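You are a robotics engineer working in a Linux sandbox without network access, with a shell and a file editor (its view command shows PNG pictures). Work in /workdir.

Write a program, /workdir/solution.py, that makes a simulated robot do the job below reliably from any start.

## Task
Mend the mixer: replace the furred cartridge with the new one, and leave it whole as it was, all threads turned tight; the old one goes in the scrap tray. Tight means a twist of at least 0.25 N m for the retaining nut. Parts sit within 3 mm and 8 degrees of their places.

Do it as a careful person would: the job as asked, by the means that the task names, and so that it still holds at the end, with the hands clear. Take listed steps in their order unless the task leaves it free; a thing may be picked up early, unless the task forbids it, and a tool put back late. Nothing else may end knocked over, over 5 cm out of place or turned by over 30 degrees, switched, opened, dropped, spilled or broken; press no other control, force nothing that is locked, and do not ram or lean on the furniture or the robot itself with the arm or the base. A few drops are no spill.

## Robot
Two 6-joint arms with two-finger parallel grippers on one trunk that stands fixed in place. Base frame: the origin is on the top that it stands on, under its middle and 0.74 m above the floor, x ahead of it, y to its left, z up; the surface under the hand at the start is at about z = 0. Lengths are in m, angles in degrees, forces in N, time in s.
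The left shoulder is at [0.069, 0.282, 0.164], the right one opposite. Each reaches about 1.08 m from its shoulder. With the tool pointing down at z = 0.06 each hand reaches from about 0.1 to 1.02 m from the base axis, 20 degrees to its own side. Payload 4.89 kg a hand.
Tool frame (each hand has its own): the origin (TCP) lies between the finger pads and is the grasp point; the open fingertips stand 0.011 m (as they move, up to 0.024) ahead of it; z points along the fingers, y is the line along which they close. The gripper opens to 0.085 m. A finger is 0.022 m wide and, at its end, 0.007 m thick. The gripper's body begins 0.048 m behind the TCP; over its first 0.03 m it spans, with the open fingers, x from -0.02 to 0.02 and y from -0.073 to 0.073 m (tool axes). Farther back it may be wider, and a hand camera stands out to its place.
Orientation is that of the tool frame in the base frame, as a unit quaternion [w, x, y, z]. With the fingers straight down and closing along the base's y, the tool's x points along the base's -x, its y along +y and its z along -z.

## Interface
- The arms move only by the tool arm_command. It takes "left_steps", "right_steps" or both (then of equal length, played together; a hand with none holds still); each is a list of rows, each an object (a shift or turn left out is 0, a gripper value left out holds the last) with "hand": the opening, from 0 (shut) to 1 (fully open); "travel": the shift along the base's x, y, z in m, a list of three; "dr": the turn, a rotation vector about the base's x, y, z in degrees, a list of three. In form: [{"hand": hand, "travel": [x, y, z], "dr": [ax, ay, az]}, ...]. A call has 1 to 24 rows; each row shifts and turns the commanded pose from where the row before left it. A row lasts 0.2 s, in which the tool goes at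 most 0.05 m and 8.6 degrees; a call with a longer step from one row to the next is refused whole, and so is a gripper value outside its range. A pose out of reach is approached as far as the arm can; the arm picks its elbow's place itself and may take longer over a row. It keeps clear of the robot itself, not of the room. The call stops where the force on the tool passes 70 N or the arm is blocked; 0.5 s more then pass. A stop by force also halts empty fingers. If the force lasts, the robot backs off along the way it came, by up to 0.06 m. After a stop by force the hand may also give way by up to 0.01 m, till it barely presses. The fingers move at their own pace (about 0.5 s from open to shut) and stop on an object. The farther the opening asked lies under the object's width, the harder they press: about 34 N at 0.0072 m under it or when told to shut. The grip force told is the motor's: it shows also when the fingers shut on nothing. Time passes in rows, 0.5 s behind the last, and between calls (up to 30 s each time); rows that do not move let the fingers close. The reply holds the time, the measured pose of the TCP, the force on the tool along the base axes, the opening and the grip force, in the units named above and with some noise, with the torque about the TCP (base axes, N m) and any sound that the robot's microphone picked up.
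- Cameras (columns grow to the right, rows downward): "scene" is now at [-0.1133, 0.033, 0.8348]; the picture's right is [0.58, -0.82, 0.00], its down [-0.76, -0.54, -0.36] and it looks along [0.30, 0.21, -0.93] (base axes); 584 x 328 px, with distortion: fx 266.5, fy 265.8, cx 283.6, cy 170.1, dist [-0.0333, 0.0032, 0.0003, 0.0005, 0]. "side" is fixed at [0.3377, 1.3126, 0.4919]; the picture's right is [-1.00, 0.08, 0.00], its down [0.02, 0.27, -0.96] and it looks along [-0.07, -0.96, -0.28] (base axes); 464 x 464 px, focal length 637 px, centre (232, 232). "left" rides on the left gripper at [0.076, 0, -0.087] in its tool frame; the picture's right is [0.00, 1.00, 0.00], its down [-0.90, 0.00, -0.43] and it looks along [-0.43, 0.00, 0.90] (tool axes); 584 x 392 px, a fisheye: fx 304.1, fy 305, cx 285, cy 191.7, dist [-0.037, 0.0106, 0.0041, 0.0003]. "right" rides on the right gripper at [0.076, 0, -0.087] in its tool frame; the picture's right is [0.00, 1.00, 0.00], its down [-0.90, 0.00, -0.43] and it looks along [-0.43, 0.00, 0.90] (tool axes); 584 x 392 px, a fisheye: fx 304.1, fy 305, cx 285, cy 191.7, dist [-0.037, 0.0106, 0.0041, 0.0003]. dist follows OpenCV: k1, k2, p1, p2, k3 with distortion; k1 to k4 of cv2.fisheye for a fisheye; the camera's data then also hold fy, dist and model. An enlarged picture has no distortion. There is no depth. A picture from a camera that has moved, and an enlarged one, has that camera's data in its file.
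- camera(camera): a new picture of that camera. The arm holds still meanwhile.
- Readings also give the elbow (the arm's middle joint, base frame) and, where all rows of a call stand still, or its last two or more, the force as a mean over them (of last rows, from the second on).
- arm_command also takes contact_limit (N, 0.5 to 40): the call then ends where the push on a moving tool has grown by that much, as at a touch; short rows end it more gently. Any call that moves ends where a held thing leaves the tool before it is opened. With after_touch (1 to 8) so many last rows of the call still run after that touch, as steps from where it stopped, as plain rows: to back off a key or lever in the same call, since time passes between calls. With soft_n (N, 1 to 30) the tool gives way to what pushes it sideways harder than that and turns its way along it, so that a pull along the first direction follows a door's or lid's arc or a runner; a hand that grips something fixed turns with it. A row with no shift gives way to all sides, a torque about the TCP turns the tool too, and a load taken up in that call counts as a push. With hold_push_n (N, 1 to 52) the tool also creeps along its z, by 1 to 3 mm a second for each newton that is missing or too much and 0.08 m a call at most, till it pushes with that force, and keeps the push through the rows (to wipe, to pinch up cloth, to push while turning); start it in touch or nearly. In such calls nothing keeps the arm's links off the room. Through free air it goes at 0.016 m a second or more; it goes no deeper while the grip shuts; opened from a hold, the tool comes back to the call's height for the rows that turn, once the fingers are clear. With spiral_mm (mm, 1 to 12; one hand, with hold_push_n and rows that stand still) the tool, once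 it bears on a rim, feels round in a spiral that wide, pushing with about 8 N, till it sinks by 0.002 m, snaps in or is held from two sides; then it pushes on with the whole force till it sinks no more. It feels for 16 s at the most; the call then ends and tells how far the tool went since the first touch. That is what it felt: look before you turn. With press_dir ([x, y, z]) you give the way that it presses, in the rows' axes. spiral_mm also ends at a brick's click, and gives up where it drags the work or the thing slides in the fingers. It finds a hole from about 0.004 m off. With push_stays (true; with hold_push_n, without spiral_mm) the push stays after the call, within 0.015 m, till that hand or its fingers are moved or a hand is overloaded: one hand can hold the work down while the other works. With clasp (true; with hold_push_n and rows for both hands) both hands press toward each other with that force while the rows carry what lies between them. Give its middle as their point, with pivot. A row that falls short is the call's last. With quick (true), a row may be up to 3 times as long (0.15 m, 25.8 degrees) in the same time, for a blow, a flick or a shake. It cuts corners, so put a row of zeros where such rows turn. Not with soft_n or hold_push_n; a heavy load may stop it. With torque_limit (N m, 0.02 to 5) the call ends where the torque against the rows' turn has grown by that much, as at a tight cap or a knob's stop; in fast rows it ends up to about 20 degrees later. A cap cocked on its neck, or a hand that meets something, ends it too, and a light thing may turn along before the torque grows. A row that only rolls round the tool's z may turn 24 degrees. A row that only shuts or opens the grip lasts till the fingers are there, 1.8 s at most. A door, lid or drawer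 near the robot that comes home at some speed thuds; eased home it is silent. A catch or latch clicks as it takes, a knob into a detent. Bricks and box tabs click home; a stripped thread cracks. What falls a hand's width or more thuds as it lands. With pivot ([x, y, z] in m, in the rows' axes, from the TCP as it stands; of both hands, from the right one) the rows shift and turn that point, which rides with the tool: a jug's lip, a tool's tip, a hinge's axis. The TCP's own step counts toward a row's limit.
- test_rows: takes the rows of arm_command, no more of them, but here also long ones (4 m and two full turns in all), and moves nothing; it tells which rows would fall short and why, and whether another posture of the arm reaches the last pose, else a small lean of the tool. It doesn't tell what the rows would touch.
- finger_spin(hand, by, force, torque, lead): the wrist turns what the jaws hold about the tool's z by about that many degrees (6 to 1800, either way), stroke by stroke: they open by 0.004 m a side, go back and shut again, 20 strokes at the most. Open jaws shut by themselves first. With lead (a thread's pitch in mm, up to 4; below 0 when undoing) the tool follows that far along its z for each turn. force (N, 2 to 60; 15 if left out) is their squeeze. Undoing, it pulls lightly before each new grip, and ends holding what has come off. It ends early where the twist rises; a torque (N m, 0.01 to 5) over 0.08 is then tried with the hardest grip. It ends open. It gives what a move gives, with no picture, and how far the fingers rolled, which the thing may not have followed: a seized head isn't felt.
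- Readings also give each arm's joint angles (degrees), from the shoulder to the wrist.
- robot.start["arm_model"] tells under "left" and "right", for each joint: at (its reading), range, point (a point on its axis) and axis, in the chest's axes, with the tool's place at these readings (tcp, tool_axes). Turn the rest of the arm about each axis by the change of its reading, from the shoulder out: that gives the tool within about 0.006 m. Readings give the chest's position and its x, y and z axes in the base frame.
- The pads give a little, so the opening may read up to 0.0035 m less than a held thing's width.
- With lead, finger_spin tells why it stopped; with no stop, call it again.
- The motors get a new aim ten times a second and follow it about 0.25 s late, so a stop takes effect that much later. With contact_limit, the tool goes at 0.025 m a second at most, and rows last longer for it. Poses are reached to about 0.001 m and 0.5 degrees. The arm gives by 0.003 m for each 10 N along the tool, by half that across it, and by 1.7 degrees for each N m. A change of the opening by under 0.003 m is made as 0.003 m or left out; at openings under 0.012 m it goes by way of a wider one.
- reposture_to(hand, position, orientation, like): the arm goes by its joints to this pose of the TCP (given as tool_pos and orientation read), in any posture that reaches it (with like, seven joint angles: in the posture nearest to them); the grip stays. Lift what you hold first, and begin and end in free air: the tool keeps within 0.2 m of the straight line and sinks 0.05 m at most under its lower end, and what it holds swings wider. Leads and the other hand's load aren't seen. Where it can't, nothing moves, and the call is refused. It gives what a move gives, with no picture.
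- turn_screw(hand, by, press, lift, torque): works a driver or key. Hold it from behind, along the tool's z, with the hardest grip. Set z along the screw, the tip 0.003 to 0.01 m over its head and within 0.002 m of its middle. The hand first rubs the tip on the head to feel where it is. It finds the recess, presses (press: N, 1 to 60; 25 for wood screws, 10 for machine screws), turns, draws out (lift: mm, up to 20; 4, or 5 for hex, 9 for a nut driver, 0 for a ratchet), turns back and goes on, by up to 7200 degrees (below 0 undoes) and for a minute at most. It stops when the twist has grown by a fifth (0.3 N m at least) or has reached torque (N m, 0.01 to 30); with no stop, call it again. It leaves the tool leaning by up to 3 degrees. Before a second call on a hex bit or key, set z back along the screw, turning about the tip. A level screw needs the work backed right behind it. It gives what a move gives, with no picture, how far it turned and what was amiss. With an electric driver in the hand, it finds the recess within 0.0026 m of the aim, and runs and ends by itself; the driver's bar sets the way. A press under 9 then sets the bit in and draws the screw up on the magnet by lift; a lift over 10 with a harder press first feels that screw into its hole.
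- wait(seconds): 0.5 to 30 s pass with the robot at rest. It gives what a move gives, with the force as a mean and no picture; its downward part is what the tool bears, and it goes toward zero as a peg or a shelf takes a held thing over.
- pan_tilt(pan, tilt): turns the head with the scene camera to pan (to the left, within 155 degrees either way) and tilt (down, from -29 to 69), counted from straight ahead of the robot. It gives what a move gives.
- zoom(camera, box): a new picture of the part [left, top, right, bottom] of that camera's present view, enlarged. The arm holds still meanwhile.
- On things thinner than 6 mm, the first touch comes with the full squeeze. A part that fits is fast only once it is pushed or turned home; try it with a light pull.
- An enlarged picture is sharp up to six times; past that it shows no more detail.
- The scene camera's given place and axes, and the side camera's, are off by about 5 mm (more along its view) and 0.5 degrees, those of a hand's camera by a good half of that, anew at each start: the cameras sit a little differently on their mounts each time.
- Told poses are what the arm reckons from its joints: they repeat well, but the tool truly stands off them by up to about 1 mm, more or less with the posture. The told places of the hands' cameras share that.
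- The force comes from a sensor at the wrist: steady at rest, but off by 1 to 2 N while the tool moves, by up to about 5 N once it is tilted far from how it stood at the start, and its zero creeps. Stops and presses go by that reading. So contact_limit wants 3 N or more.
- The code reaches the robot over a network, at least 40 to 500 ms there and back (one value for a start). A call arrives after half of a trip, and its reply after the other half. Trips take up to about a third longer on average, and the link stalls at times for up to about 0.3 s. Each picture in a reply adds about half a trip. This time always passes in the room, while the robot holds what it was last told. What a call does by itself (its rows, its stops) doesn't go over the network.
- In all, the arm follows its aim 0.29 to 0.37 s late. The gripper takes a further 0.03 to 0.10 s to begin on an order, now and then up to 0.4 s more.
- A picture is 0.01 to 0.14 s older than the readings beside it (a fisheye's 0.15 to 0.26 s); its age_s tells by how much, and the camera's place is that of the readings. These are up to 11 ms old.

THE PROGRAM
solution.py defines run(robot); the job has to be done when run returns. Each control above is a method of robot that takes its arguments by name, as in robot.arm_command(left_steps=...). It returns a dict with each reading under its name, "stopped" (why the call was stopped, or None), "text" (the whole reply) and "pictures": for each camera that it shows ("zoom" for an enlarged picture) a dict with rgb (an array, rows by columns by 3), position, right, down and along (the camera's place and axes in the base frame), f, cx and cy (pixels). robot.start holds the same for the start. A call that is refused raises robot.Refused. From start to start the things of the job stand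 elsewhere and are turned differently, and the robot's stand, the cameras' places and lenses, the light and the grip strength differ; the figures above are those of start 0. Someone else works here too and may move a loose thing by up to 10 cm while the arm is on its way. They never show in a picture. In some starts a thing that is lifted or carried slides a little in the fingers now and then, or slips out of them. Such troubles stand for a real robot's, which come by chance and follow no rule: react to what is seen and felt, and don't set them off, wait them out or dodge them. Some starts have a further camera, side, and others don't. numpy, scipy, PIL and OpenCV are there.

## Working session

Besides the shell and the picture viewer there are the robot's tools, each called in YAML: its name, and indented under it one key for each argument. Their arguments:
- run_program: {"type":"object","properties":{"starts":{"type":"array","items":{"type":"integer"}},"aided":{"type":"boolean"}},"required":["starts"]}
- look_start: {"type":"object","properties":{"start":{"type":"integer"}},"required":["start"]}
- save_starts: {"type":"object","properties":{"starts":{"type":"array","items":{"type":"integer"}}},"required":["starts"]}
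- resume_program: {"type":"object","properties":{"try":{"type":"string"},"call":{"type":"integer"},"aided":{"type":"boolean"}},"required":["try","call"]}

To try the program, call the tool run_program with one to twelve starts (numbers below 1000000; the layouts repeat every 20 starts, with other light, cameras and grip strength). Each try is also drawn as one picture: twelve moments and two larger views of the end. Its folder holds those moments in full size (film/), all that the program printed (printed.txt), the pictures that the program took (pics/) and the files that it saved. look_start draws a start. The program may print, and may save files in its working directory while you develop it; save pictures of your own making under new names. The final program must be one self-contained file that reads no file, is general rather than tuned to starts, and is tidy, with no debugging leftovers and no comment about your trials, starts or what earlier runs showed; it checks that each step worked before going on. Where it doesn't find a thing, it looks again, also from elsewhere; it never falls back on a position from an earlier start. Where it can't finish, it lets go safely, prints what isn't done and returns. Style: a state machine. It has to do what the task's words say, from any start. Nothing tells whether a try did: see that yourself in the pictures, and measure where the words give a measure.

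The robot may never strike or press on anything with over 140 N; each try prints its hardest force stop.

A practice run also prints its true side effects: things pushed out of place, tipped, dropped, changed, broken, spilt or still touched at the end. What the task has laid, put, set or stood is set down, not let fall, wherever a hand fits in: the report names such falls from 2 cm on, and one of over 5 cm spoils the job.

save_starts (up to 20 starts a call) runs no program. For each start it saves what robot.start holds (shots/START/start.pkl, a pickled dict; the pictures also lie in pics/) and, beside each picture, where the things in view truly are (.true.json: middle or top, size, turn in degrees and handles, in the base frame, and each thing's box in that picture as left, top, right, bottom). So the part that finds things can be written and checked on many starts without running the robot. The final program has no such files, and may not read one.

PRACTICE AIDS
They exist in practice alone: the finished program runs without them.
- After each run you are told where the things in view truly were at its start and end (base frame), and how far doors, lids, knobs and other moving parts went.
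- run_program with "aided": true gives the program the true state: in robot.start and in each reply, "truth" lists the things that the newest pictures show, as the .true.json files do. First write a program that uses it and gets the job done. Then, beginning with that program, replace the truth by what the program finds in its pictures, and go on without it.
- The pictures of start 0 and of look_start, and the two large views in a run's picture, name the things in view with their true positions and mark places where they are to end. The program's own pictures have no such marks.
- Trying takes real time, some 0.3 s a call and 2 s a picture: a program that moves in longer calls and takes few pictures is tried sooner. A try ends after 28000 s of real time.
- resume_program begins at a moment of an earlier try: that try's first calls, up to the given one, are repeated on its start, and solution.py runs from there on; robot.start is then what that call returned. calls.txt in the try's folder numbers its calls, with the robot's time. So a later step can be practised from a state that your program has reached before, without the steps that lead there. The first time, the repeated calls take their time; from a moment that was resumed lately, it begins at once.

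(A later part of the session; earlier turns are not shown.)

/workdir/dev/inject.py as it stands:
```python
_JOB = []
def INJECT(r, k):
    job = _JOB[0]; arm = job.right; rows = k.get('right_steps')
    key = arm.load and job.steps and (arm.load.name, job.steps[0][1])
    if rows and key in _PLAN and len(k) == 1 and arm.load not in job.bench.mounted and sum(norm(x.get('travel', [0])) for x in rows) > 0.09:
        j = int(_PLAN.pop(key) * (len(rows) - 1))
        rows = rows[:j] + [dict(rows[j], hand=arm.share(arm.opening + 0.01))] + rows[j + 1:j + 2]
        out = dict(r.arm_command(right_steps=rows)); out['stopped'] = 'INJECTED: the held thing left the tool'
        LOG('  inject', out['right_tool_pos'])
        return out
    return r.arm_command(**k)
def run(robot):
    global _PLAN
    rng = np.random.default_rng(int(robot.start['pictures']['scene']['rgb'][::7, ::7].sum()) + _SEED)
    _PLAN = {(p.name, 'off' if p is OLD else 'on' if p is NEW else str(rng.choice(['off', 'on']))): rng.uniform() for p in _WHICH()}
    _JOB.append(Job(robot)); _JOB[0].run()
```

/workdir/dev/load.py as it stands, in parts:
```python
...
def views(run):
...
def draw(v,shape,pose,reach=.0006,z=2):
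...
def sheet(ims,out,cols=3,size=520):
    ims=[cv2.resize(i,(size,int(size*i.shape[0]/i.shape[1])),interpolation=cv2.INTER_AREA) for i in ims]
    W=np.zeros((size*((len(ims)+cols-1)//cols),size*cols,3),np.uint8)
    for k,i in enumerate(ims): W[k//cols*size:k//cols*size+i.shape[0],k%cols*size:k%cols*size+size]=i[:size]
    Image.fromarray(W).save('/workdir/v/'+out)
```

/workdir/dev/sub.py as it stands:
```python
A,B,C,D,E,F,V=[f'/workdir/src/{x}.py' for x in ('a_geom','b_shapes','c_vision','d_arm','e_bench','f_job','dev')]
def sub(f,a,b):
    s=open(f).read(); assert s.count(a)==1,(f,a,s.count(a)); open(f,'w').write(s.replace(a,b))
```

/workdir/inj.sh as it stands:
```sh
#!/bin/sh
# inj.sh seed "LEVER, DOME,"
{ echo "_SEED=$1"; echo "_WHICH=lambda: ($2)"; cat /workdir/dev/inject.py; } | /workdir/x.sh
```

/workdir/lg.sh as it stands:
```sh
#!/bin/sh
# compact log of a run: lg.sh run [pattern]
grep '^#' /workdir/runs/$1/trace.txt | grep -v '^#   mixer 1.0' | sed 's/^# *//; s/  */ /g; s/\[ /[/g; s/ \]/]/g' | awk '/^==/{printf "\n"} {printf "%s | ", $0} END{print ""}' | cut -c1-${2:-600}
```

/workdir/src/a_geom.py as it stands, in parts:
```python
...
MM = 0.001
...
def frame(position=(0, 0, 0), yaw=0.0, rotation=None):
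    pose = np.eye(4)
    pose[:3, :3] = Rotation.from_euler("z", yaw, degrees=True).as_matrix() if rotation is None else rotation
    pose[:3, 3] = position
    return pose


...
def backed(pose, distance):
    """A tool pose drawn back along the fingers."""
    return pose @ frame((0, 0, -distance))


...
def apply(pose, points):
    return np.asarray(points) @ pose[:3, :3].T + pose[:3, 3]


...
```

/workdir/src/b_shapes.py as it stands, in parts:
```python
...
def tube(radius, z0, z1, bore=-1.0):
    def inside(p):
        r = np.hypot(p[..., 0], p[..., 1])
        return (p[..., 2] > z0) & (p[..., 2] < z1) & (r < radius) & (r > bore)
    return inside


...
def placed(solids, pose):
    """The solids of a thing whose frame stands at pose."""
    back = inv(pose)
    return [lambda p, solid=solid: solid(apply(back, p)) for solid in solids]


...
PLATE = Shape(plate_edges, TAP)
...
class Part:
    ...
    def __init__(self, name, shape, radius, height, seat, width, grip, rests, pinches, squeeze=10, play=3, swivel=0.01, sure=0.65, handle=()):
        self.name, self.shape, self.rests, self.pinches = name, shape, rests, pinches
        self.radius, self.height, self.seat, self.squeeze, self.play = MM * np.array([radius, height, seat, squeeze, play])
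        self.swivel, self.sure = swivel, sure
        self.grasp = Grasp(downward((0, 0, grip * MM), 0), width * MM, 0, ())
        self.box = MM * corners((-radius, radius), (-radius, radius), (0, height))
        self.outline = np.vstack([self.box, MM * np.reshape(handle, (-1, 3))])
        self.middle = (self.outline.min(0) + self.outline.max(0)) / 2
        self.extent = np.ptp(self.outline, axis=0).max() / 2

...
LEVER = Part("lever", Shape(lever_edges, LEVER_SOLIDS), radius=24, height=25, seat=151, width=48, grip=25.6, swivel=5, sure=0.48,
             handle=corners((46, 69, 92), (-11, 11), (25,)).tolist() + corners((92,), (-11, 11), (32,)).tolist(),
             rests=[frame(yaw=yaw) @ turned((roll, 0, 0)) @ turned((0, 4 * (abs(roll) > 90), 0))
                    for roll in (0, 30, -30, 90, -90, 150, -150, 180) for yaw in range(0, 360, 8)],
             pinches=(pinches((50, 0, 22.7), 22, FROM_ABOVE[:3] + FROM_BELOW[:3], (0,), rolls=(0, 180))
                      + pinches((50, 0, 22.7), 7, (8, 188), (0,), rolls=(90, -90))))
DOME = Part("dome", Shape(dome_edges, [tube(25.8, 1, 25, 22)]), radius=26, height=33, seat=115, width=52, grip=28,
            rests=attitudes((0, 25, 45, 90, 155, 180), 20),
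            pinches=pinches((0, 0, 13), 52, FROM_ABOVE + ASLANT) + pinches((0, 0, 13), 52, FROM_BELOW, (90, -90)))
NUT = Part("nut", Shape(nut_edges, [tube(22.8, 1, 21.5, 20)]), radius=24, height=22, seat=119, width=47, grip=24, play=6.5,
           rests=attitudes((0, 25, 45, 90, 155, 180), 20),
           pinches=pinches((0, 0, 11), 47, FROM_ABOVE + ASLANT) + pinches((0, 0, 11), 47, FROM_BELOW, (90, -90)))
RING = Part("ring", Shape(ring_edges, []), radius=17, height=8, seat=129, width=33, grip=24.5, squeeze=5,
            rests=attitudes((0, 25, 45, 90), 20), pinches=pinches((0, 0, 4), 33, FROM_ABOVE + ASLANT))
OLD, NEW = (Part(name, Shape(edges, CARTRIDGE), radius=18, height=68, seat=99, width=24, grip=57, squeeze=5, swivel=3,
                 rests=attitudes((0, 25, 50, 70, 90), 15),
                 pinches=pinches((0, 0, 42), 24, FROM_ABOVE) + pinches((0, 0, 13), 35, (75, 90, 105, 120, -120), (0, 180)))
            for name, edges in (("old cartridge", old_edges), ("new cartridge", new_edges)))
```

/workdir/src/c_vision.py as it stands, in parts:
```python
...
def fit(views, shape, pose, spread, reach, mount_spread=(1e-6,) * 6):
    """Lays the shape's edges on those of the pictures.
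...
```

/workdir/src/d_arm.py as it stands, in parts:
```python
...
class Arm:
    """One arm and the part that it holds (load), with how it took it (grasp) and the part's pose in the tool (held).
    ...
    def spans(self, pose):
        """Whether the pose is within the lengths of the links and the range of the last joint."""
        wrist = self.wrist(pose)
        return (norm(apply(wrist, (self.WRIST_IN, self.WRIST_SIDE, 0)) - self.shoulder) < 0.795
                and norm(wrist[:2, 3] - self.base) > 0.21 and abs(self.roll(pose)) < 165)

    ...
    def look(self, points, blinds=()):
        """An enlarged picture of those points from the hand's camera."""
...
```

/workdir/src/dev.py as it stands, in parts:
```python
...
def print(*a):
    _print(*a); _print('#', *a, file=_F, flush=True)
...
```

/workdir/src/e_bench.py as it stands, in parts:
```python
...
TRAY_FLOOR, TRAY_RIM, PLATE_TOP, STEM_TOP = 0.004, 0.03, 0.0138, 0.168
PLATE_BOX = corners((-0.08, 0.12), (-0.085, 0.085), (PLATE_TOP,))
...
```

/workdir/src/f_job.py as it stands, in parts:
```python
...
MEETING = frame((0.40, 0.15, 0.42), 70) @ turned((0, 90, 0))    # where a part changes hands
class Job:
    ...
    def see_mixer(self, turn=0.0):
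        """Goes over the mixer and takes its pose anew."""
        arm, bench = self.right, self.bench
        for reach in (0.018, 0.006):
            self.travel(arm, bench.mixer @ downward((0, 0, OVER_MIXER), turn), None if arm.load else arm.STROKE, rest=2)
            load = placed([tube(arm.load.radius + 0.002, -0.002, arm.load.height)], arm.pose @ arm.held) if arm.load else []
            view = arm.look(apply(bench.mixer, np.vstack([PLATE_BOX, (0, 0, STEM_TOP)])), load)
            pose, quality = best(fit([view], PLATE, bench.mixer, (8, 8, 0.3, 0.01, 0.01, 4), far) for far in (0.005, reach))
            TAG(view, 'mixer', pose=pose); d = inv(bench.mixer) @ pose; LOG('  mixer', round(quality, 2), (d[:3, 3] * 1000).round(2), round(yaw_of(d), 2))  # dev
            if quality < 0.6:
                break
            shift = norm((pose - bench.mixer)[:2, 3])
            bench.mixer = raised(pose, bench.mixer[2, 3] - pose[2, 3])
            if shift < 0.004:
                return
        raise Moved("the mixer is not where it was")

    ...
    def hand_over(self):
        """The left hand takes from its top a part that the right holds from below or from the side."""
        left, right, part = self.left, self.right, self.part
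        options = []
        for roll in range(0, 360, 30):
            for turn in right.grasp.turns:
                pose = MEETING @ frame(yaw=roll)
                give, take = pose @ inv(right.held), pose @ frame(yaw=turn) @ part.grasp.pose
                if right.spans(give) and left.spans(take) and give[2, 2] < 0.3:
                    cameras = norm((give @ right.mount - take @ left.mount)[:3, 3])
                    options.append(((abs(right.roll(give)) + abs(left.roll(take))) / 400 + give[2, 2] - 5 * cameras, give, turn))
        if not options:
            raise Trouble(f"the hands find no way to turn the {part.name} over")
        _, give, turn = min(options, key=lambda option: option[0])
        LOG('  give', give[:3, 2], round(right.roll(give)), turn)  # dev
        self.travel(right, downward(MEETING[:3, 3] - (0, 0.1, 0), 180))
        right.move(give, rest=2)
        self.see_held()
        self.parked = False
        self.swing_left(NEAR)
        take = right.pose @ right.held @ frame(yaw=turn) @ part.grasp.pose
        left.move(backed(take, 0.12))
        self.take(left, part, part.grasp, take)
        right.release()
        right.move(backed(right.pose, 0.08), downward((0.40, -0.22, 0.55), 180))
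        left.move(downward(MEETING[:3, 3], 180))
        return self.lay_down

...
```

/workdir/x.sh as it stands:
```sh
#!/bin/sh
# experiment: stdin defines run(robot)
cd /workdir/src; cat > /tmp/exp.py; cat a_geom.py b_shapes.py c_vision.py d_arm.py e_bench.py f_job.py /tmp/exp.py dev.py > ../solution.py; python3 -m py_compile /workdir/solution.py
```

View /workdir/v/a.png

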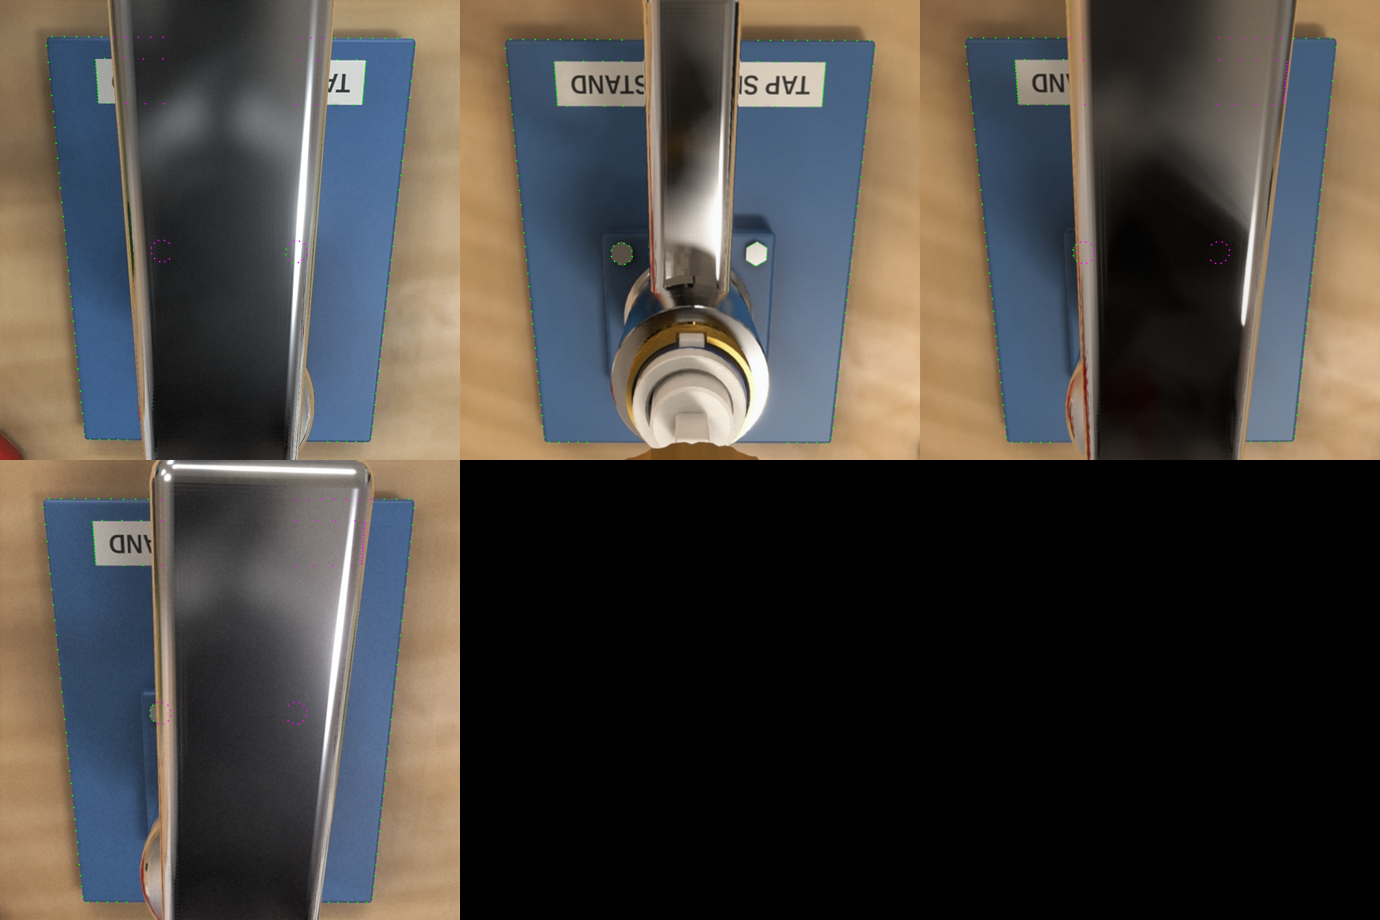

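```bash
cd /workdir/dev && python3 - <<'E'
from sub import *
sub(F, '''            load = placed([tube(arm.load.radius + 0.002, -0.002, arm.load.height)], arm.pose @ arm.held) if arm.load else []
            view = arm.look(apply(bench.mixer, np.vstack([PLATE_BOX, (0, 0, STEM_TOP)])), load)
''', '''            blinds = placed(arm.load.bulk, arm.pose @ arm.held) if arm.load else []
            view = arm.look(apply(bench.mixer, np.vstack([PLATE_BOX, (0, 0, STEM_TOP)])), blinds)
''')
sub(B, '''        self.middle = (self''', '''        self.bulk = [tube(self.radius + 2 * MM, -2 * MM, self.height), *shape.solids]
        self.middle = (self''')
sub(F, "if right.spans(give) and left.spans(take) and give[2, 2] < 0.3:", "if right.spans(give) and right.spans(backed(give, 0.07)) and left.spans(take) and give[2, 2] < 0.3:")
E
python3 - <<'E'
exec(open('load.py').read())
for run,k in (('045_start7',81),('039_start74',48),('039_start75',48)):
    v=views(run)[k]
    v.blinds+=placed(LEVER.bulk, v.tool@inv(LEVER.grasp.pose))
    p,q,_=fit([v],PLATE,v.meta['pose'],(8,8,.3,.01,.01,4),0.005); print(q,((p-v.meta['pose'])[:3,3]*1000).round(2))
exec(open('/workdir/src/f_job.py').read())
class R: start=pickle.load(open('/workdir/shots/0/start.pkl','rb'))
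left,right=Arm(R,'left'),Arm(R,'right')
for part in (LEVER,DOME,NUT,RING,NEW):
    n=[]
    for g in part.pinches:
        if not g.turns: continue
        c=[0,0]
        for roll in range(0,360,30):
            for turn in g.turns:
                pose=MEETING@frame(yaw=roll); give,take=pose@g.pose,pose@frame(yaw=turn)@part.grasp.pose
                ok=right.spans(give) and left.spans(take) and give[2,2]<.3
                c[0]+=ok; c[1]+=ok and right.spans(backed(give,.07))
        n.append(tuple(map(int,c)))
    print(part.name,n[::2])
E
```

```text
0.8923076923076924 [-0.    0.   -0.02]
0.8346456692913385 [ 0.    0.   -0.01]
0.813953488372093 [ 0.   -0.   -0.05]
lever [(11, 11), (11, 11), (11, 10), (11, 10), (11, 11), (11, 11), (10, 10), (10, 10), (10, 9), (10, 9), (10, 10), (10, 10), (4, 2), (4, 2), (3, 2), (3, 2), (4, 2), (3, 2), (4, 2), (4, 2)]
dome [(20, 20), (20, 20), (20, 18), (20, 18), (20, 18), (20, 18), (16, 14), (16, 14), (14, 12), (14, 12)]
nut [(20, 20), (20, 20), (20, 18), (20, 18), (20, 18), (20, 18), (16, 14), (16, 14), (14, 12), (14, 12)]
ring []
new cartridge [(4, 0), (2, 0), (9, 6), (9, 6), (13, 11), (13, 11), (13, 13), (13, 13), (13, 13), (13, 13)]
```

```bash
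cd /workdir/dev && python3 - <<'E'
from sub import *
sub(F, '''                if right.spans(give) and right.spans(backed(give, 0.07)) and left.spans(take) and give[2, 2] < 0.3:
                    cameras = norm((give @ right.mount - take @ left.mount)[:3, 3])
                    options.append(((abs(right.roll(give)) + abs(left.roll(take))) / 400 + give[2, 2] - 5 * cameras, give, turn))
''', '''                if right.spans(give) and left.spans(take) and give[2, 2] < 0.3:
                    cameras = norm((give @ right.mount - take @ left.mount)[:3, 3])
                    awkward = (abs(right.roll(give)) + abs(left.roll(take))) / 400 + give[2, 2] - 5 * cameras
                    options.append((awkward - 0.2 * right.spans(backed(give, 0.07)), give, turn))
''')
E
cd /workdir; ./inj.sh 23 "LEVER, DOME, NUT, RING, OLD, NEW"
```

```text
(no output)
```

run_program:
  starts: [1,9,12]
  aided: true

```text
start 1: the program ran to its end; ended at 555 s after 333 calls; force stops 0; side effects: none; picture: runs/046_start1/film.png
truly, at the start (base frame, m): guest room mixer middle [0.233, 0.008, 0.064], turned -94.0 degrees; new cartridge middle [0.205, 0.232, 0.038], turned -98.0 degrees; dome cover middle [0.257, 0.007, 0.131], turned -94.0 degrees; tap lever middle [0.223, 0.009, 0.167], turned -94.0 degrees; scrap top [0.25, -0.311, 0.004], turned -85.0 degrees; plant bay light switch middle [0.41, -0.555, 0.344], turned to 18.0 degrees (shut 0.0, open 18.0); mixer leaflet middle [0.497, 0.277, 0.133], turned -90.0 degrees; scrap tray middle [0.25, -0.311, 0.015], turned -85.0 degrees
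truly, at the end (base frame, m): guest room mixer middle [0.233, 0.008, 0.064], turned -94.0 degrees; new cartridge middle [0.205, 0.232, 0.038], turned -98.0 degrees; thrust ring middle [0.313, 0.118, 0.004], turned -95.0 degrees; retaining nut middle [0.276, 0.066, 0.025], turned -158.0 degrees; dome cover middle [0.297, -0.139, 0.016], turned -90.0 degrees; tap lever middle [0.457, -0.091, 0.016], turned -90.0 degrees; furred cartridge middle [0.362, 0.192, 0.017], turned 178.0 degrees; scrap top [0.25, -0.311, 0.004], turned -85.0 degrees; mixer leaflet middle [0.497, 0.277, 0.133], turned -90.0 degrees; spares tray middle [0.206, 0.232, 0.006], turned -98.0 degrees
truly, parts that move: plant bay light switch turns from 0 (shut) to 18 (open) degrees: 18 at the start, 18 to 18 on the way, 18 at the end
Trouble: the nut has slipped from the fingers
Trouble: the old cartridge has slipped from the fingers
Trouble: the old cartridge lay too close to something to be taken
Trouble: the hand finds no way to put the old cartridge down
Trouble: the hand finds no way to put the old cartridge down
Trouble: the hand finds no way to put the old cartridge down
Trouble: the hand finds no way to put the old cartridge down
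Trouble: the hand finds no way to put the old cartridge down
Trouble: the hand finds no way to put the old cartridge down
Not done: take the old cartridge off, put the new cartridge on, put the ring on, put the nut on, put the dome on, put the lever on

start 9: the program ran to its end; ended at 1193 s after 560 calls; force stops 0; side effects: none; picture: runs/046_start9/film.png
truly, at the start (base frame, m): guest room mixer middle [0.198, 0.141, 0.064], turned -109.0 degrees; new cartridge middle [0.278, 0.386, 0.038], turned -114.0 degrees; dome cover middle [0.221, 0.133, 0.131], turned -109.0 degrees; tap lever middle [0.189, 0.144, 0.167], turned -109.0 degrees; scrap top [0.305, -0.125, 0.004], turned -122.0 degrees; mixer leaflet middle [0.554, 0.389, 0.133], turned -89.0 degrees; plant bay light switch middle [0.46, -0.455, 0.344], turned to 18.0 degrees (shut 0.0, open 18.0)
truly, at the end (base frame, m): guest room mixer middle [0.198, 0.14, 0.064], turned -109.0 degrees; new cartridge middle [0.22, 0.133, 0.133], turned -110.0 degrees; dome cover middle [0.221, 0.133, 0.131], turned -6.0 degrees; tap lever middle [0.189, 0.144, 0.167], turned -109.0 degrees; furred cartridge middle [0.302, -0.124, 0.038], turned -91.0 degrees; scrap top [0.305, -0.125, 0.004], turned -122.0 degrees; scrap tray middle [0.305, -0.125, 0.015], turned -122.0 degrees; plant bay light switch middle [0.46, -0.455, 0.344], turned to 18.0 degrees (shut 0.0, open 18.0); tape carton middle [0.26, -0.36, 0.021], turned -79.0 degrees
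truly, parts that move: plant bay light switch turns from 0 (shut) to 18 (open) degrees: 18 at the start, 18 to 18 on the way, 18 at the end
Trouble: the lever has slipped from the fingers
Trouble: the old cartridge has slipped from the fingers
Trouble: the new cartridge has slipped from the fingers
Trouble: the ring has slipped from the fingers
Trouble: the ring is not where it was
Trouble: the nut has slipped from the fingers
Trouble: the dome has slipped from the fingers
The mixer is mended.

start 12: the program ran to its end; ended at 2584 s after 1049 calls; force stops 0; side effects: none; picture: runs/046_start12/film.png
truly, at the start (base frame, m): guest room mixer middle [0.241, 0.05, 0.064], turned -53.0 degrees; new cartridge middle [0.267, 0.355, 0.038], turned -122.0 degrees; dome cover middle [0.26, 0.064, 0.131], turned -53.0 degrees; tap lever middle [0.233, 0.044, 0.167], turned -53.0 degrees; scrap top [0.332, -0.163, 0.004], turned -86.0 degrees; plant bay light switch middle [0.46, -0.455, 0.344], turned to 18.0 degrees (shut 0.0, open 18.0); scrap tray middle [0.332, -0.163, 0.015], turned -86.0 degrees; mixer leaflet middle [0.483, 0.428, 0.133], turned -88.0 degrees; tape carton middle [0.26, -0.36, 0.021], turned -79.0 degrees
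truly, at the end (base frame, m): guest room mixer middle [0.241, 0.05, 0.064], turned -54.0 degrees; new cartridge middle [0.26, 0.063, 0.133], turned -53.0 degrees; thrust ring middle [0.266, 0.062, 0.153], turned 99.0 degrees; dome cover middle [0.26, 0.064, 0.131], turned -152.0 degrees; tap lever middle [0.487, 0.035, 0.016], turned -90.0 degrees; furred cartridge middle [0.332, -0.164, 0.021], turned 90.0 degrees; scrap top [0.333, -0.165, 0.004], turned -85.0 degrees; scrap tray middle [0.333, -0.165, 0.015], turned -85.0 degrees; mixer leaflet middle [0.483, 0.428, 0.133], turned -88.0 degrees
truly, parts that move: plant bay light switch turns from 0 (shut) to 18 (open) degrees: 18 at the start, 18 to 18 on the way, 18 at the end
Trouble: the dome has slipped from the fingers
Trouble: the old cartridge has slipped from the fingers
Trouble: the new cartridge has slipped from the fingers
Trouble: the ring has slipped from the fingers
Trouble: the ring lay too close to something to be taken
Trouble: the nut has slipped from the fingers
Trouble: the fingers met something on their way to the dome
Trouble: the dome lay too close to something to be taken
Trouble: the lever has slipped from the fingers
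Trouble: the lever does not go on
Trouble: the lever does not go on
Trouble: the lever does not go on
Trouble: the lever does not go on
Trouble: the lever does not go on
Trouble: the lever does not go on
Trouble: the lever does not go on
Not done: put the lever on
```

```bash
cd /workdir && ./lg.sh 046_start1 700 | tail -12 | cut -c1-700; echo ------; ./lg.sh 046_start12 600 | grep -A9 '== ring on' | head -16; grep -n 'true thrust' runs/046_start12/trace.txt | cut -c1-110 | tail -32
```

```text
== nut off 175.0 call 102 | 
== ring off 175.0 call 102 | mixer 0.96 [-0.03 0.17 0.03] -0.1 | seated 0.89 [-0.15 -0.11 0.2] [0. -0.2 0.] | held 0.96 [-0.34 0.04 0.15] [0.1 -1.1 0.] | laid [0.296 0.148 0.] [0.6 -0.2 0.7] 180 | 
== ring off 210.8 call 117 | 
== old cartridge off 210.8 call 117 | scrap 0.98 [0.248 -0.312] [0.256 -0.316] | mixer 0.96 [0.14 0.13 -0.25] -0.01 | seated 0.93 [-0.11 0.12 0.01] [-0. -0. 0.7] | unreachable [0.248 -0.312 0.066] 180 | unreachable [0.248 -0.312 0.066] 135 | unreachable [0.248 -0.312 0.066] -135 | inject [0.2529, -0.0771, 0.1875] | Trouble: the old cartridge has slipped from the fingers | 
== old cartridge off 234.2 call 134 | changes [[0.372, 0.164], [0.3, -0.14], [0.348, 0.004], [0.408, 0.184], [0.28, 0.064], [0.4, -0.104], [0.372, 0.204], [0.184, -0.052], [0.308, 0.112], [0.264, -0.16]] lost at [0.253 -0.0772] | lost [0.184 -0.052] 0.002 0.42 [158. -44. 15.] lean 91 yaw -4 | lost [0.3 -0.14] 0.002 0.48 [290. -136. 36.] lean 0 yaw 0 | lost [0.256 0.006] 0.099 0.41 [244. 6. 147.] lean 25 yaw -165 | lost [0.264 -0.16] 0.002 0.46 [290. -137. 41.] lean 25 yaw -149 | lost [0.348 0.004] 0.002 0.27 [306. 44. 58.] lean 22 yaw -180 | lost [0.28 0.064] 0.002 0.45 [270. 66. 37.] lean 1 yaw 0 | lost [0.4 -0.104] 0.002 0.26 [369. -87. 50.] lean 45 yaw 180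 | lost [0.308 0.112] 0.002 0.36 
== old cartridge off 454.4 call 204 | changes [[0.368, 0.18], [0.3, -0.14], [0.348, 0.004], [0.28, 0.064], [0.4, -0.104], [0.184, -0.052], [0.308, 0.112], [0.344, 0.148], [0.264, -0.16], [0.464, -0.112]] lost at [0.3355 0.1724] | lost [0.344 0.148] 0.002 0.41 [303. 122. 55.] lean 27 yaw 135 | lost [0.368 0.18] 0.002 0.73 [367. 191. 18.] lean 90 yaw -91 | pinch [0.024 0. 0.013] [-1. 0. -0.] tool [0.4995 -0.0122 -0.8662] -91 | 
== old cartridge off 516.0 call 225 | unreachable [0.2332 -0.2972 0.051] 135 | unreachable [0.248 -0.291 0.051] 90 | unreachable [0.2628 -0.2972 0.051] 45 | unreachable [0.2628 -0.3268 0.051] -45 | unreachable [0.2281 -0.2931 0.051] 90 | unreachable [0.2679 -0.3309 0.051] -90 | unreachable [0.2469 -0.3099 0.051] 180 | unreachable [0.253 -0.2951 0.051] 135 | unreachable [0.2501 -0.3109 0.051] 90 | unreachable [0.2459 -0.2711 0.051] 90 | unreachable [0.2459 -0.3131 0.051] -90 | unreachable [0.226 -0.2732 0.051] 90 | unreachable [0.27 -0.3508 0.051] -90 | unreachable [0.2658 -0.311 0.051] -90 | unreachable [0.2649 -0.317 0.051] 45 | Trouble: the hand finds no way to put the old cartridge down |
== old cartridge off 516.0 call 240 | unreachable [0.2332 -0.2972 0.051] 135 | unreachable [0.248 -0.291 0.051] 90 | unreachable [0.2628 -0.2972 0.051] 45 | unreachable [0.2628 -0.3268 0.051] -45 | unreachable [0.2281 -0.2931 0.051] 90 | unreachable [0.2679 -0.3309 0.051] -90 | unreachable [0.2469 -0.3099 0.051] 180 | unreachable [0.253 -0.2951 0.051] 135 | unreachable [0.2501 -0.3109 0.051] 90 | unreachable [0.2459 -0.2711 0.051] 90 | unreachable [0.2459 -0.3131 0.051] -90 | unreachable [0.226 -0.2732 0.051] 90 | unreachable [0.27 -0.3508 0.051] -90 | unreachable [0.2658 -0.311 0.051] -90 | unreachable [0.2649 -0.317 0.051] 45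 | Trouble: the hand finds no way to put the old cartridge down |
== old cartridge off 516.0 call 255 | unreachable [0.2332 -0.2972 0.051] 135 | unreachable [0.248 -0.291 0.051] 90 | unreachable [0.2628 -0.2972 0.051] 45 | unreachable [0.2628 -0.3268 0.051] -45 | unreachable [0.2281 -0.2931 0.051] 90 | unreachable [0.2679 -0.3309 0.051] -90 | unreachable [0.2469 -0.3099 0.051] 180 | unreachable [0.253 -0.2951 0.051] 135 | unreachable [0.2501 -0.3109 0.051] 90 | unreachable [0.2459 -0.2711 0.051] 90 | unreachable [0.2459 -0.3131 0.051] -90 | unreachable [0.226 -0.2732 0.051] 90 | unreachable [0.27 -0.3508 0.051] -90 | unreachable [0.2658 -0.311 0.051] -90 | unreachable [0.2649 -0.317 0.051] 45 | Trouble: the hand finds no way to put the old cartridge down |
== old cartridge off 516.0 call 270 | unreachable [0.2332 -0.2972 0.051] 135 | unreachable [0.248 -0.291 0.051] 90 | unreachable [0.2628 -0.2972 0.051] 45 | unreachable [0.2628 -0.3268 0.051] -45 | unreachable [0.2281 -0.2931 0.051] 90 | unreachable [0.2679 -0.3309 0.051] -90 | unreachable [0.2469 -0.3099 0.051] 180 | unreachable [0.253 -0.2951 0.051] 135 | unreachable [0.2501 -0.3109 0.051] 90 | unreachable [0.2459 -0.2711 0.051] 90 | unreachable [0.2459 -0.3131 0.051] -90 | unreachable [0.226 -0.2732 0.051] 90 | unreachable [0.27 -0.3508 0.051] -90 | unreachable [0.2658 -0.311 0.051] -90 | unreachable [0.2649 -0.317 0.051] 45 | Trouble: the hand finds no way to put the old cartridge down |
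== old cartridge off 516.0 call 285 | unreachable [0.2332 -0.2972 0.051] 135 | unreachable [0.248 -0.291 0.051] 90 | unreachable [0.2628 -0.2972 0.051] 45 | unreachable [0.2628 -0.3268 0.051] -45 | unreachable [0.2281 -0.2931 0.051] 90 | unreachable [0.2679 -0.3309 0.051] -90 | unreachable [0.2469 -0.3099 0.051] 180 | unreachable [0.253 -0.2951 0.051] 135 | unreachable [0.2501 -0.3109 0.051] 90 | unreachable [0.2459 -0.2711 0.051] 90 | unreachable [0.2459 -0.3131 0.051] -90 | unreachable [0.226 -0.2732 0.051] 90 | unreachable [0.27 -0.3508 0.051] -90 | unreachable [0.2658 -0.311 0.051] -90 | unreachable [0.2649 -0.317 0.051] 45 | Trouble: the hand finds no way to put the old cartridge down |
== old cartridge off 516.0 call 300 | unreachable [0.2332 -0.2972 0.051] 135 | unreachable [0.248 -0.291 0.051] 90 | unreachable [0.2628 -0.2972 0.051] 45 | unreachable [0.2628 -0.3268 0.051] -45 | unreachable [0.2281 -0.2931 0.051] 90 | unreachable [0.2679 -0.3309 0.051] -90 | unreachable [0.2469 -0.3099 0.051] 180 | unreachable [0.253 -0.2951 0.051] 135 | unreachable [0.2501 -0.3109 0.051] 90 | unreachable [0.2459 -0.2711 0.051] 90 | unreachable [0.2459 -0.3131 0.051] -90 | unreachable [0.226 -0.2732 0.051] 90 | unreachable [0.27 -0.3508 0.051] -90 | unreachable [0.2658 -0.311 0.051] -90 | unreachable [0.2649 -0.317 0.051] 45 | Trouble: the hand finds no way to put the old cartridge down |
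------
== ring on 487.2 call 238 | loose 0.99 [392.5 -28.4 -0.] -180.0 | inject [0.2601, 0.0642, 0.2348] | Trouble: the ring has slipped from the fingers | 
== ring on 504.9 call 248 | changes [[0.268, 0.348], [0.508, -0.092], [0.32, 0.02], [0.292, -0.012], [0.316, -0.14], [0.348, 0.052], [0.432, 0.024], [0.492, 0.016], [0.292, -0.176], [0.5, 0.056]] lost at [0.2603 0.0642] | lost [0.261 0.064] 0.129 0.46 [261. 69. 149.] lean 24 yaw 60 | lost [0.32 0.02] 0.002 0.33 [326. -8. 24.] lean 5 yaw 0 | lost [0.292 -0.012] 0.002 0.43 [323. 18. 12.] lean 30 yaw -1 | lost [0.348 0.052] 0.002 0.5 [329. 92. 26.] lean 85 yaw -144 | lost [0.432 0.024] 0.002 0.37 [473. 44. 15.] lean 46 yaw -99 | lost [0.316 -0.14] 0.002 0.44 [277. -179. 19.] lean 78 yaw 6 | lost 
== ring on 894.6 call 382 | changes [[0.268, 0.348], [0.508, -0.092], [0.32, 0.02], [0.292, -0.012], [0.348, 0.052], [0.32, -0.14], [0.436, 0.024], [0.492, 0.016], [0.296, -0.18], [0.348, 0.092]] lost at [0.2169 -0.1378] | lost [0.296 -0.18] 0.002 0.48 [267. -142. 19.] lean 86 yaw 4 | lost [0.32 -0.14] 0.002 0.44 [347. -97. 13.] lean 100 yaw 96 | lost [0.292 -0.012] 0.002 0.41 [314. 26. 22.] lean 91 yaw -43 | lost [0.32 0.02] 0.002 0.52 [323. 15. 15.] lean 21 yaw 0 | lost [0.261 0.064] 0.129 0.57 [261. 64. 131.] lean 0 yaw 0 | lost [0.348 0.052] 0.002 0.47 [337. 82. 23.] lean 86 yaw -143 | los
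== ring on 1251.8 call 508 | mixer 0.95 [-0.06 -0.22 0.04] -0.01 | seated 0.73 [0.14 -0.04 0.17] [-0. 0.1 -0.] | 
== nut on 1265.7 call 511 | loose 0.95 [505.3 -91. 0.] -179.8 | inject [0.4732, -0.0707, 0.1064] | Trouble: the nut has slipped from the fingers | 
== nut on 1281.6 call 521 | changes [[0.504, -0.088], [0.268, 0.348], [0.32, 0.02], [0.292, -0.012], [0.312, -0.14], [0.432, 0.024], [0.348, 0.052], [0.492, 0.016], [0.292, -0.176], [0.292, 0.38]] lost at [0.4734 -0.0708] | lost [0.504 -0.088] 0.002 0.94 [505. -91. 11.] lean 0 yaw 0 | 
== nut on 1293.7 call 531 | loose 0.93 [505.2 -90.9 0.] -0.0 | mixer 0.95 [0.15 0.02 -0.08] 0.01 | held 0.94 [-1.09 -0.22 -1.11] [-0.2 0.2 0.] | seat [-0.2 0.3 4.8] 2.5 | mixer 0.95 [0.04 0.14 0.02] 0.03 | seated 0.87 [0.01 -0.25 4.53] [-0. -0. 0.] | screwed 802 False 0.07 4.0 | screwed 513 False 0.07 1.7 | screwed 225 False 0.05 1.8 | screwed 24 True -0.18 1.9 | tight 0.36 [0.25, 0.28, 0.33, 0.37, 0.37, 0.38] | mixer 0.95 [-0.14 0.03 -0.06] -0.01 | seated 0.87 [-0.05 -0.23 -0.35] [-0.1 -0.1 -0.] | 
== dome on 1401.6 call 583 | loose 0.83 [313.5 17.8 13.8] 0.0 | Trouble: the fingers met something on their way to the dome | 
== dome on 1413.6 call 590 | changes [[0.268, 0.348], [0.296, 0.012], [0.336, 0.02], [0.436, 0.024], [0.316, -0.14], [0.492, 0.016], [0.292, -0.176], [0.5, 0.056], [0.292, 0.38], [0.36, 0.076]] lost at [0.3131 0.0176] | lost [0.296 0.012] 0.002 0.42 [327. 29. 31.] lean 5 yaw 0 | lost [0.336 0.02] 0.002 0.46 [314. 18. 23.] lean 175 yaw -180 | lost [0.261 0.064] 0.115 0.44 [262. 65. 122.] lean 0 yaw 0 | lost [0.36 0.076] 0.002 0.36 [326. 36. 39.] lean 23 yaw -100 | lost [0.436 0.024] 0.002 0.35 [462. 51. 30.] lean 47 yaw -80 | lost [0.316 -0.14] 0.002 0.37 [350. -130. 51.] lean 50 yaw 2 | lost [
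== dome on 1902.3 call 723 | changes [[0.268, 0.348], [0.296, 0.012], [0.336, 0.02], [0.432, 0.024], [0.32, -0.14], [0.492, 0.016], [0.296, -0.18], [0.5, 0.056], [0.292, 0.38], [0.36, 0.076]] lost at [0.2509 0.3167] | lost [0.268 0.348] 0.002 0.48 [223. 358. 21.] lean 91 yaw -32 | lost [0.292 0.38] 0.002 0.44 [256. 410. 22.] lean 89 yaw -31 | lost [0.261 0.064] 0.115 0.43 [262. 64. 122.] lean 0 yaw 0 | lost [0.36 0.076] 0.002 0.35 [327. 34. 42.] lean 21 yaw -140 | lost [0.296 0.012] 0.002 0.43 [324. 29. 30.] lean 1 yaw 0 | lost [0.336 0.02] 0.002 0.78 [314. 18. 31.] lean 0 yaw 0 | pinch [0.003
== dome on 2068.3 call 769 | held 0.77 [-1.01 0.03 0.23] [0.5 -0.1 0.] | laid [0.472 -0.06 0.] [0.6 -0.1 0.1] 180 | 
== dome on 2083.2 call 776 | loose 0.79 [472.8 -60.4 -0.] 180.0 | held 0.73 [0.03 -0.17 -0.04] [-0.5 0.2 0.] | seat [0.3 0.5 1.5] 2.9 | seated 0.78 [-0.29 0.17 0.97] [0.1 -0.3 -0.] | touch 11.7 2.9 | pressed ['snap'] 22.5 7.8 [-2.4 -1.4] | seated 0.68 [0.15 -0.09 0.33] [0.2 -0.2 -0.] | 
== lever on 2125.6 call 804 | loose 0.79 [522.7 36.2 0.] -179.1 | inject [0.4078, 0.0473, 0.1581] | Trouble: the lever has slipped from the fingers | 
2591:        true thrust ring [0.266, 0.063, 0.153] yaw 102.0 tilt 179
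2597:        true thrust ring [0.266, 0.062, 0.153] yaw 102.0 tilt 177
2603:        true thrust ring [0.266, 0.062, 0.153] yaw 102.0 tilt 180
2609:        true thrust ring [0.266, 0.062, 0.153] yaw 102.0 tilt 177
2615:        true thrust ring [0.267, 0.063, 0.153] yaw 102.0 tilt 180
2621:        true thrust ring [0.266, 0.062, 0.153] yaw 102.0 tilt 177
2627:        true thrust ring [0.266, 0.062, 0.153] yaw 102.0 tilt 179
2634:        true thrust ring [0.266, 0.062, 0.153] yaw 102.0 tilt 177
2706:        true thrust ring [0.267, 0.062, 0.153] yaw 102.0 tilt 180
2712:        true thrust ring [0.266, 0.062, 0.153] yaw 102.0 tilt 177
2718:        true thrust ring [0.267, 0.062, 0.153] yaw 102.0 tilt 180
2724:        true thrust ring [0.266, 0.062, 0.153] yaw 102.0 tilt 177
2730:        true thrust ring [0.267, 0.062, 0.153] yaw 102.0 tilt 180
2736:        true thrust ring [0.266, 0.062, 0.153] yaw 101.0 tilt 177
2742:        true thrust ring [0.267, 0.062, 0.153] yaw 101.0 tilt 180
2748:        true thrust ring [0.266, 0.062, 0.153] yaw 101.0 tilt 177
2821:        true thrust ring [0.267, 0.062, 0.153] yaw 101.0 tilt 179
2827:        true thrust ring [0.266, 0.062, 0.153] yaw 101.0 tilt 177
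2833:        true thrust ring [0.267, 0.062, 0.153] yaw 101.0 tilt 180
2839:        true thrust ring [0.266, 0.062, 0.153] yaw 101.0 tilt 177
2845:        true thrust ring [0.267, 0.062, 0.153] yaw 101.0 tilt 180
2851:        true thrust ring [0.267, 0.062, 0.153] yaw 101.0 tilt 177
2857:        true thrust ring [0.267, 0.063, 0.153] yaw 101.0 tilt 179
2863:        true thrust ring [0.266, 0.062, 0.153] yaw 100.0 tilt 177
2936:        true thrust ring [0.267, 0.062, 0.153] yaw 100.0 tilt 179
2942:        true thrust ring [0.266, 0.062, 0.153] yaw 100.0 tilt 177
2948:        true thrust ring [0.267, 0.062, 0.153] yaw 100.0 tilt 179
2954:        true thrust ring [0.266, 0.062, 0.153] yaw 100.0 tilt 177
2961:        true thrust ring [0.266, 0.062, 0.153] yaw 100.0 tilt 180
2968:        true thrust ring [0.266, 0.062, 0.153] yaw 99.0 tilt 177
2974:        true thrust ring [0.267, 0.062, 0.153] yaw 99.0 tilt 179
2980:        true thrust ring [0.266, 0.062, 0.153] yaw 99.0 tilt 177
```

```bash
cd /workdir && grep -A1 ' test_ro' runs/046_start1/trace.txt | grep '>>' | grep -v 'every row' | sed -n '1,18p' | cut -c1-260; cd dev; python3 - <<'E'
exec(open('load.py').read())
V=views('046_start12')
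ims=[]
for k,v in enumerate(V):
    if v.tag=='lost ring' and v.meta['floors'][0]>0.1:
        t=v.truth.get('thrust ring'); print(k,v.tag,t and (t['centre'],t['tilt']))
        if t: ims.append(draw(v,RING.shape,frame(np.array(t['centre'])-(0,0,.004))))
    if v.tag=='seated ring': print(k,v.tag); ims.append(draw(v,RING.shape,v.meta['pose']))
sheet(ims[:6],'a.png',3,460)
E
```

```text
        >> right hand would fall short: row 5 (row 5: the arm would meet the robot's body; short by 0.064 m and 0.0 degrees; no clear posture reaches the last pose from here; it does with the tool turned by [-15
        >> right hand would fall short: row 5 (row 5: the arm would meet the robot's body; short by 0.015 m and 0.0 degrees; no clear posture reaches the last pose from here; it does with the tool turned by [-11
        >> right hand would fall short: row 5 (row 5: the arm would meet the robot's body; short by 0.016 m and 0.0 degrees; no clear posture reaches the last pose from here; it does with the tool turned by [-15
        >> right hand would fall short: row 6 (row 6: the arm would meet the robot's body; short by 0.033 m and 0.0 degrees; no clear posture reaches the last pose from here; it does with the tool turned by [-11
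        >> right hand would fall short: row 6 (row 6: the arm would meet the robot's body; short by 0.02 m and 0.0 degrees; no clear posture reaches the last pose from here; it does with the tool turned by [0.0,
        >> right hand would fall short: row 7 (row 7: the arm would meet the robot's body; short by 0.011 m and 0.0 degrees; no clear posture reaches the last pose from here; it does with the tool turned by [11.
        >> right hand would fall short: row 7 (row 7: the arm would meet the robot's body; short by 0.025 m and 0.0 degrees; no clear posture reaches the last pose from here; it does with the tool turned by [-11
        >> right hand would fall short: row 6 (row 6: the arm would meet the robot's body; short by 0.033 m and 0.0 degrees; no clear posture reaches the last pose from here; it does with the tool turned by [0.0
        >> right hand would fall short: row 7 (row 7: the arm would meet the robot's body; short by 0.023 m and 0.0 degrees; no clear posture reaches the last pose from here; it does with the tool turned by [0.0
        >> right hand would fall short: row 6 (row 6: the arm would meet the robot's body; short by 0.078 m and 0.0 degrees; no clear posture reaches the last pose from here; it does with the tool turned by [-15
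        >> right hand would fall short: row 6 (row 6: the arm would meet the robot's body; short by 0.019 m and 0.0 degrees; no clear posture reaches the last pose from here; it does with the tool turned by [-11
        >> right hand would fall short: row 6 (row 6: the arm would meet the robot's body; short by 0.028 m and 0.0 degrees; no clear posture reaches the last pose from here; it does with the tool turned by [0.0
        >> right hand would fall short: row 6 (row 6: the arm would meet the robot's body; short by 0.009 m and 0.0 degrees; no clear posture reaches the last pose from here; it does with the tool turned by [0.0
        >> right hand would fall short: row 6 (row 6: the arm would meet the robot's body; short by 0.032 m and 0.0 degrees; no clear posture reaches the last pose from here; it does with the tool turned by [-11
        >> right hand would fall short: row 6 (row 6: the arm would meet the robot's body; short by 0.025 m and 0.0 degrees; no clear posture reaches the last pose from here; it does with the tool turned by [0.0
        >> right hand would fall short: row 7 (row 7: the arm would meet the robot's body; short by 0.027 m and 0.0 degrees; no clear posture reaches the last pose from here; it does with the tool turned by [-11
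        >> right hand would fall short: row 6 (row 6: the arm would meet the robot's body; short by 0.016 m and 0.0 degrees; no clear posture reaches the last pose from here; it does with the tool turned by [0.0
        >> right hand would fall short: row 7 (row 7: the arm would meet the robot's body; short by 0.019 m and 0.0 degrees; no clear posture reaches the last pose from here; it does with the tool turned by [11.
17 seated ring
44 lost ring ([0.324, 0.029, 0.051], 180)
45 lost ring ([0.324, 0.029, 0.051], 180)
93 lost ring ([0.324, 0.029, 0.051], 180)
94 lost ring ([0.324, 0.029, 0.051], 180)
126 seated ring
```

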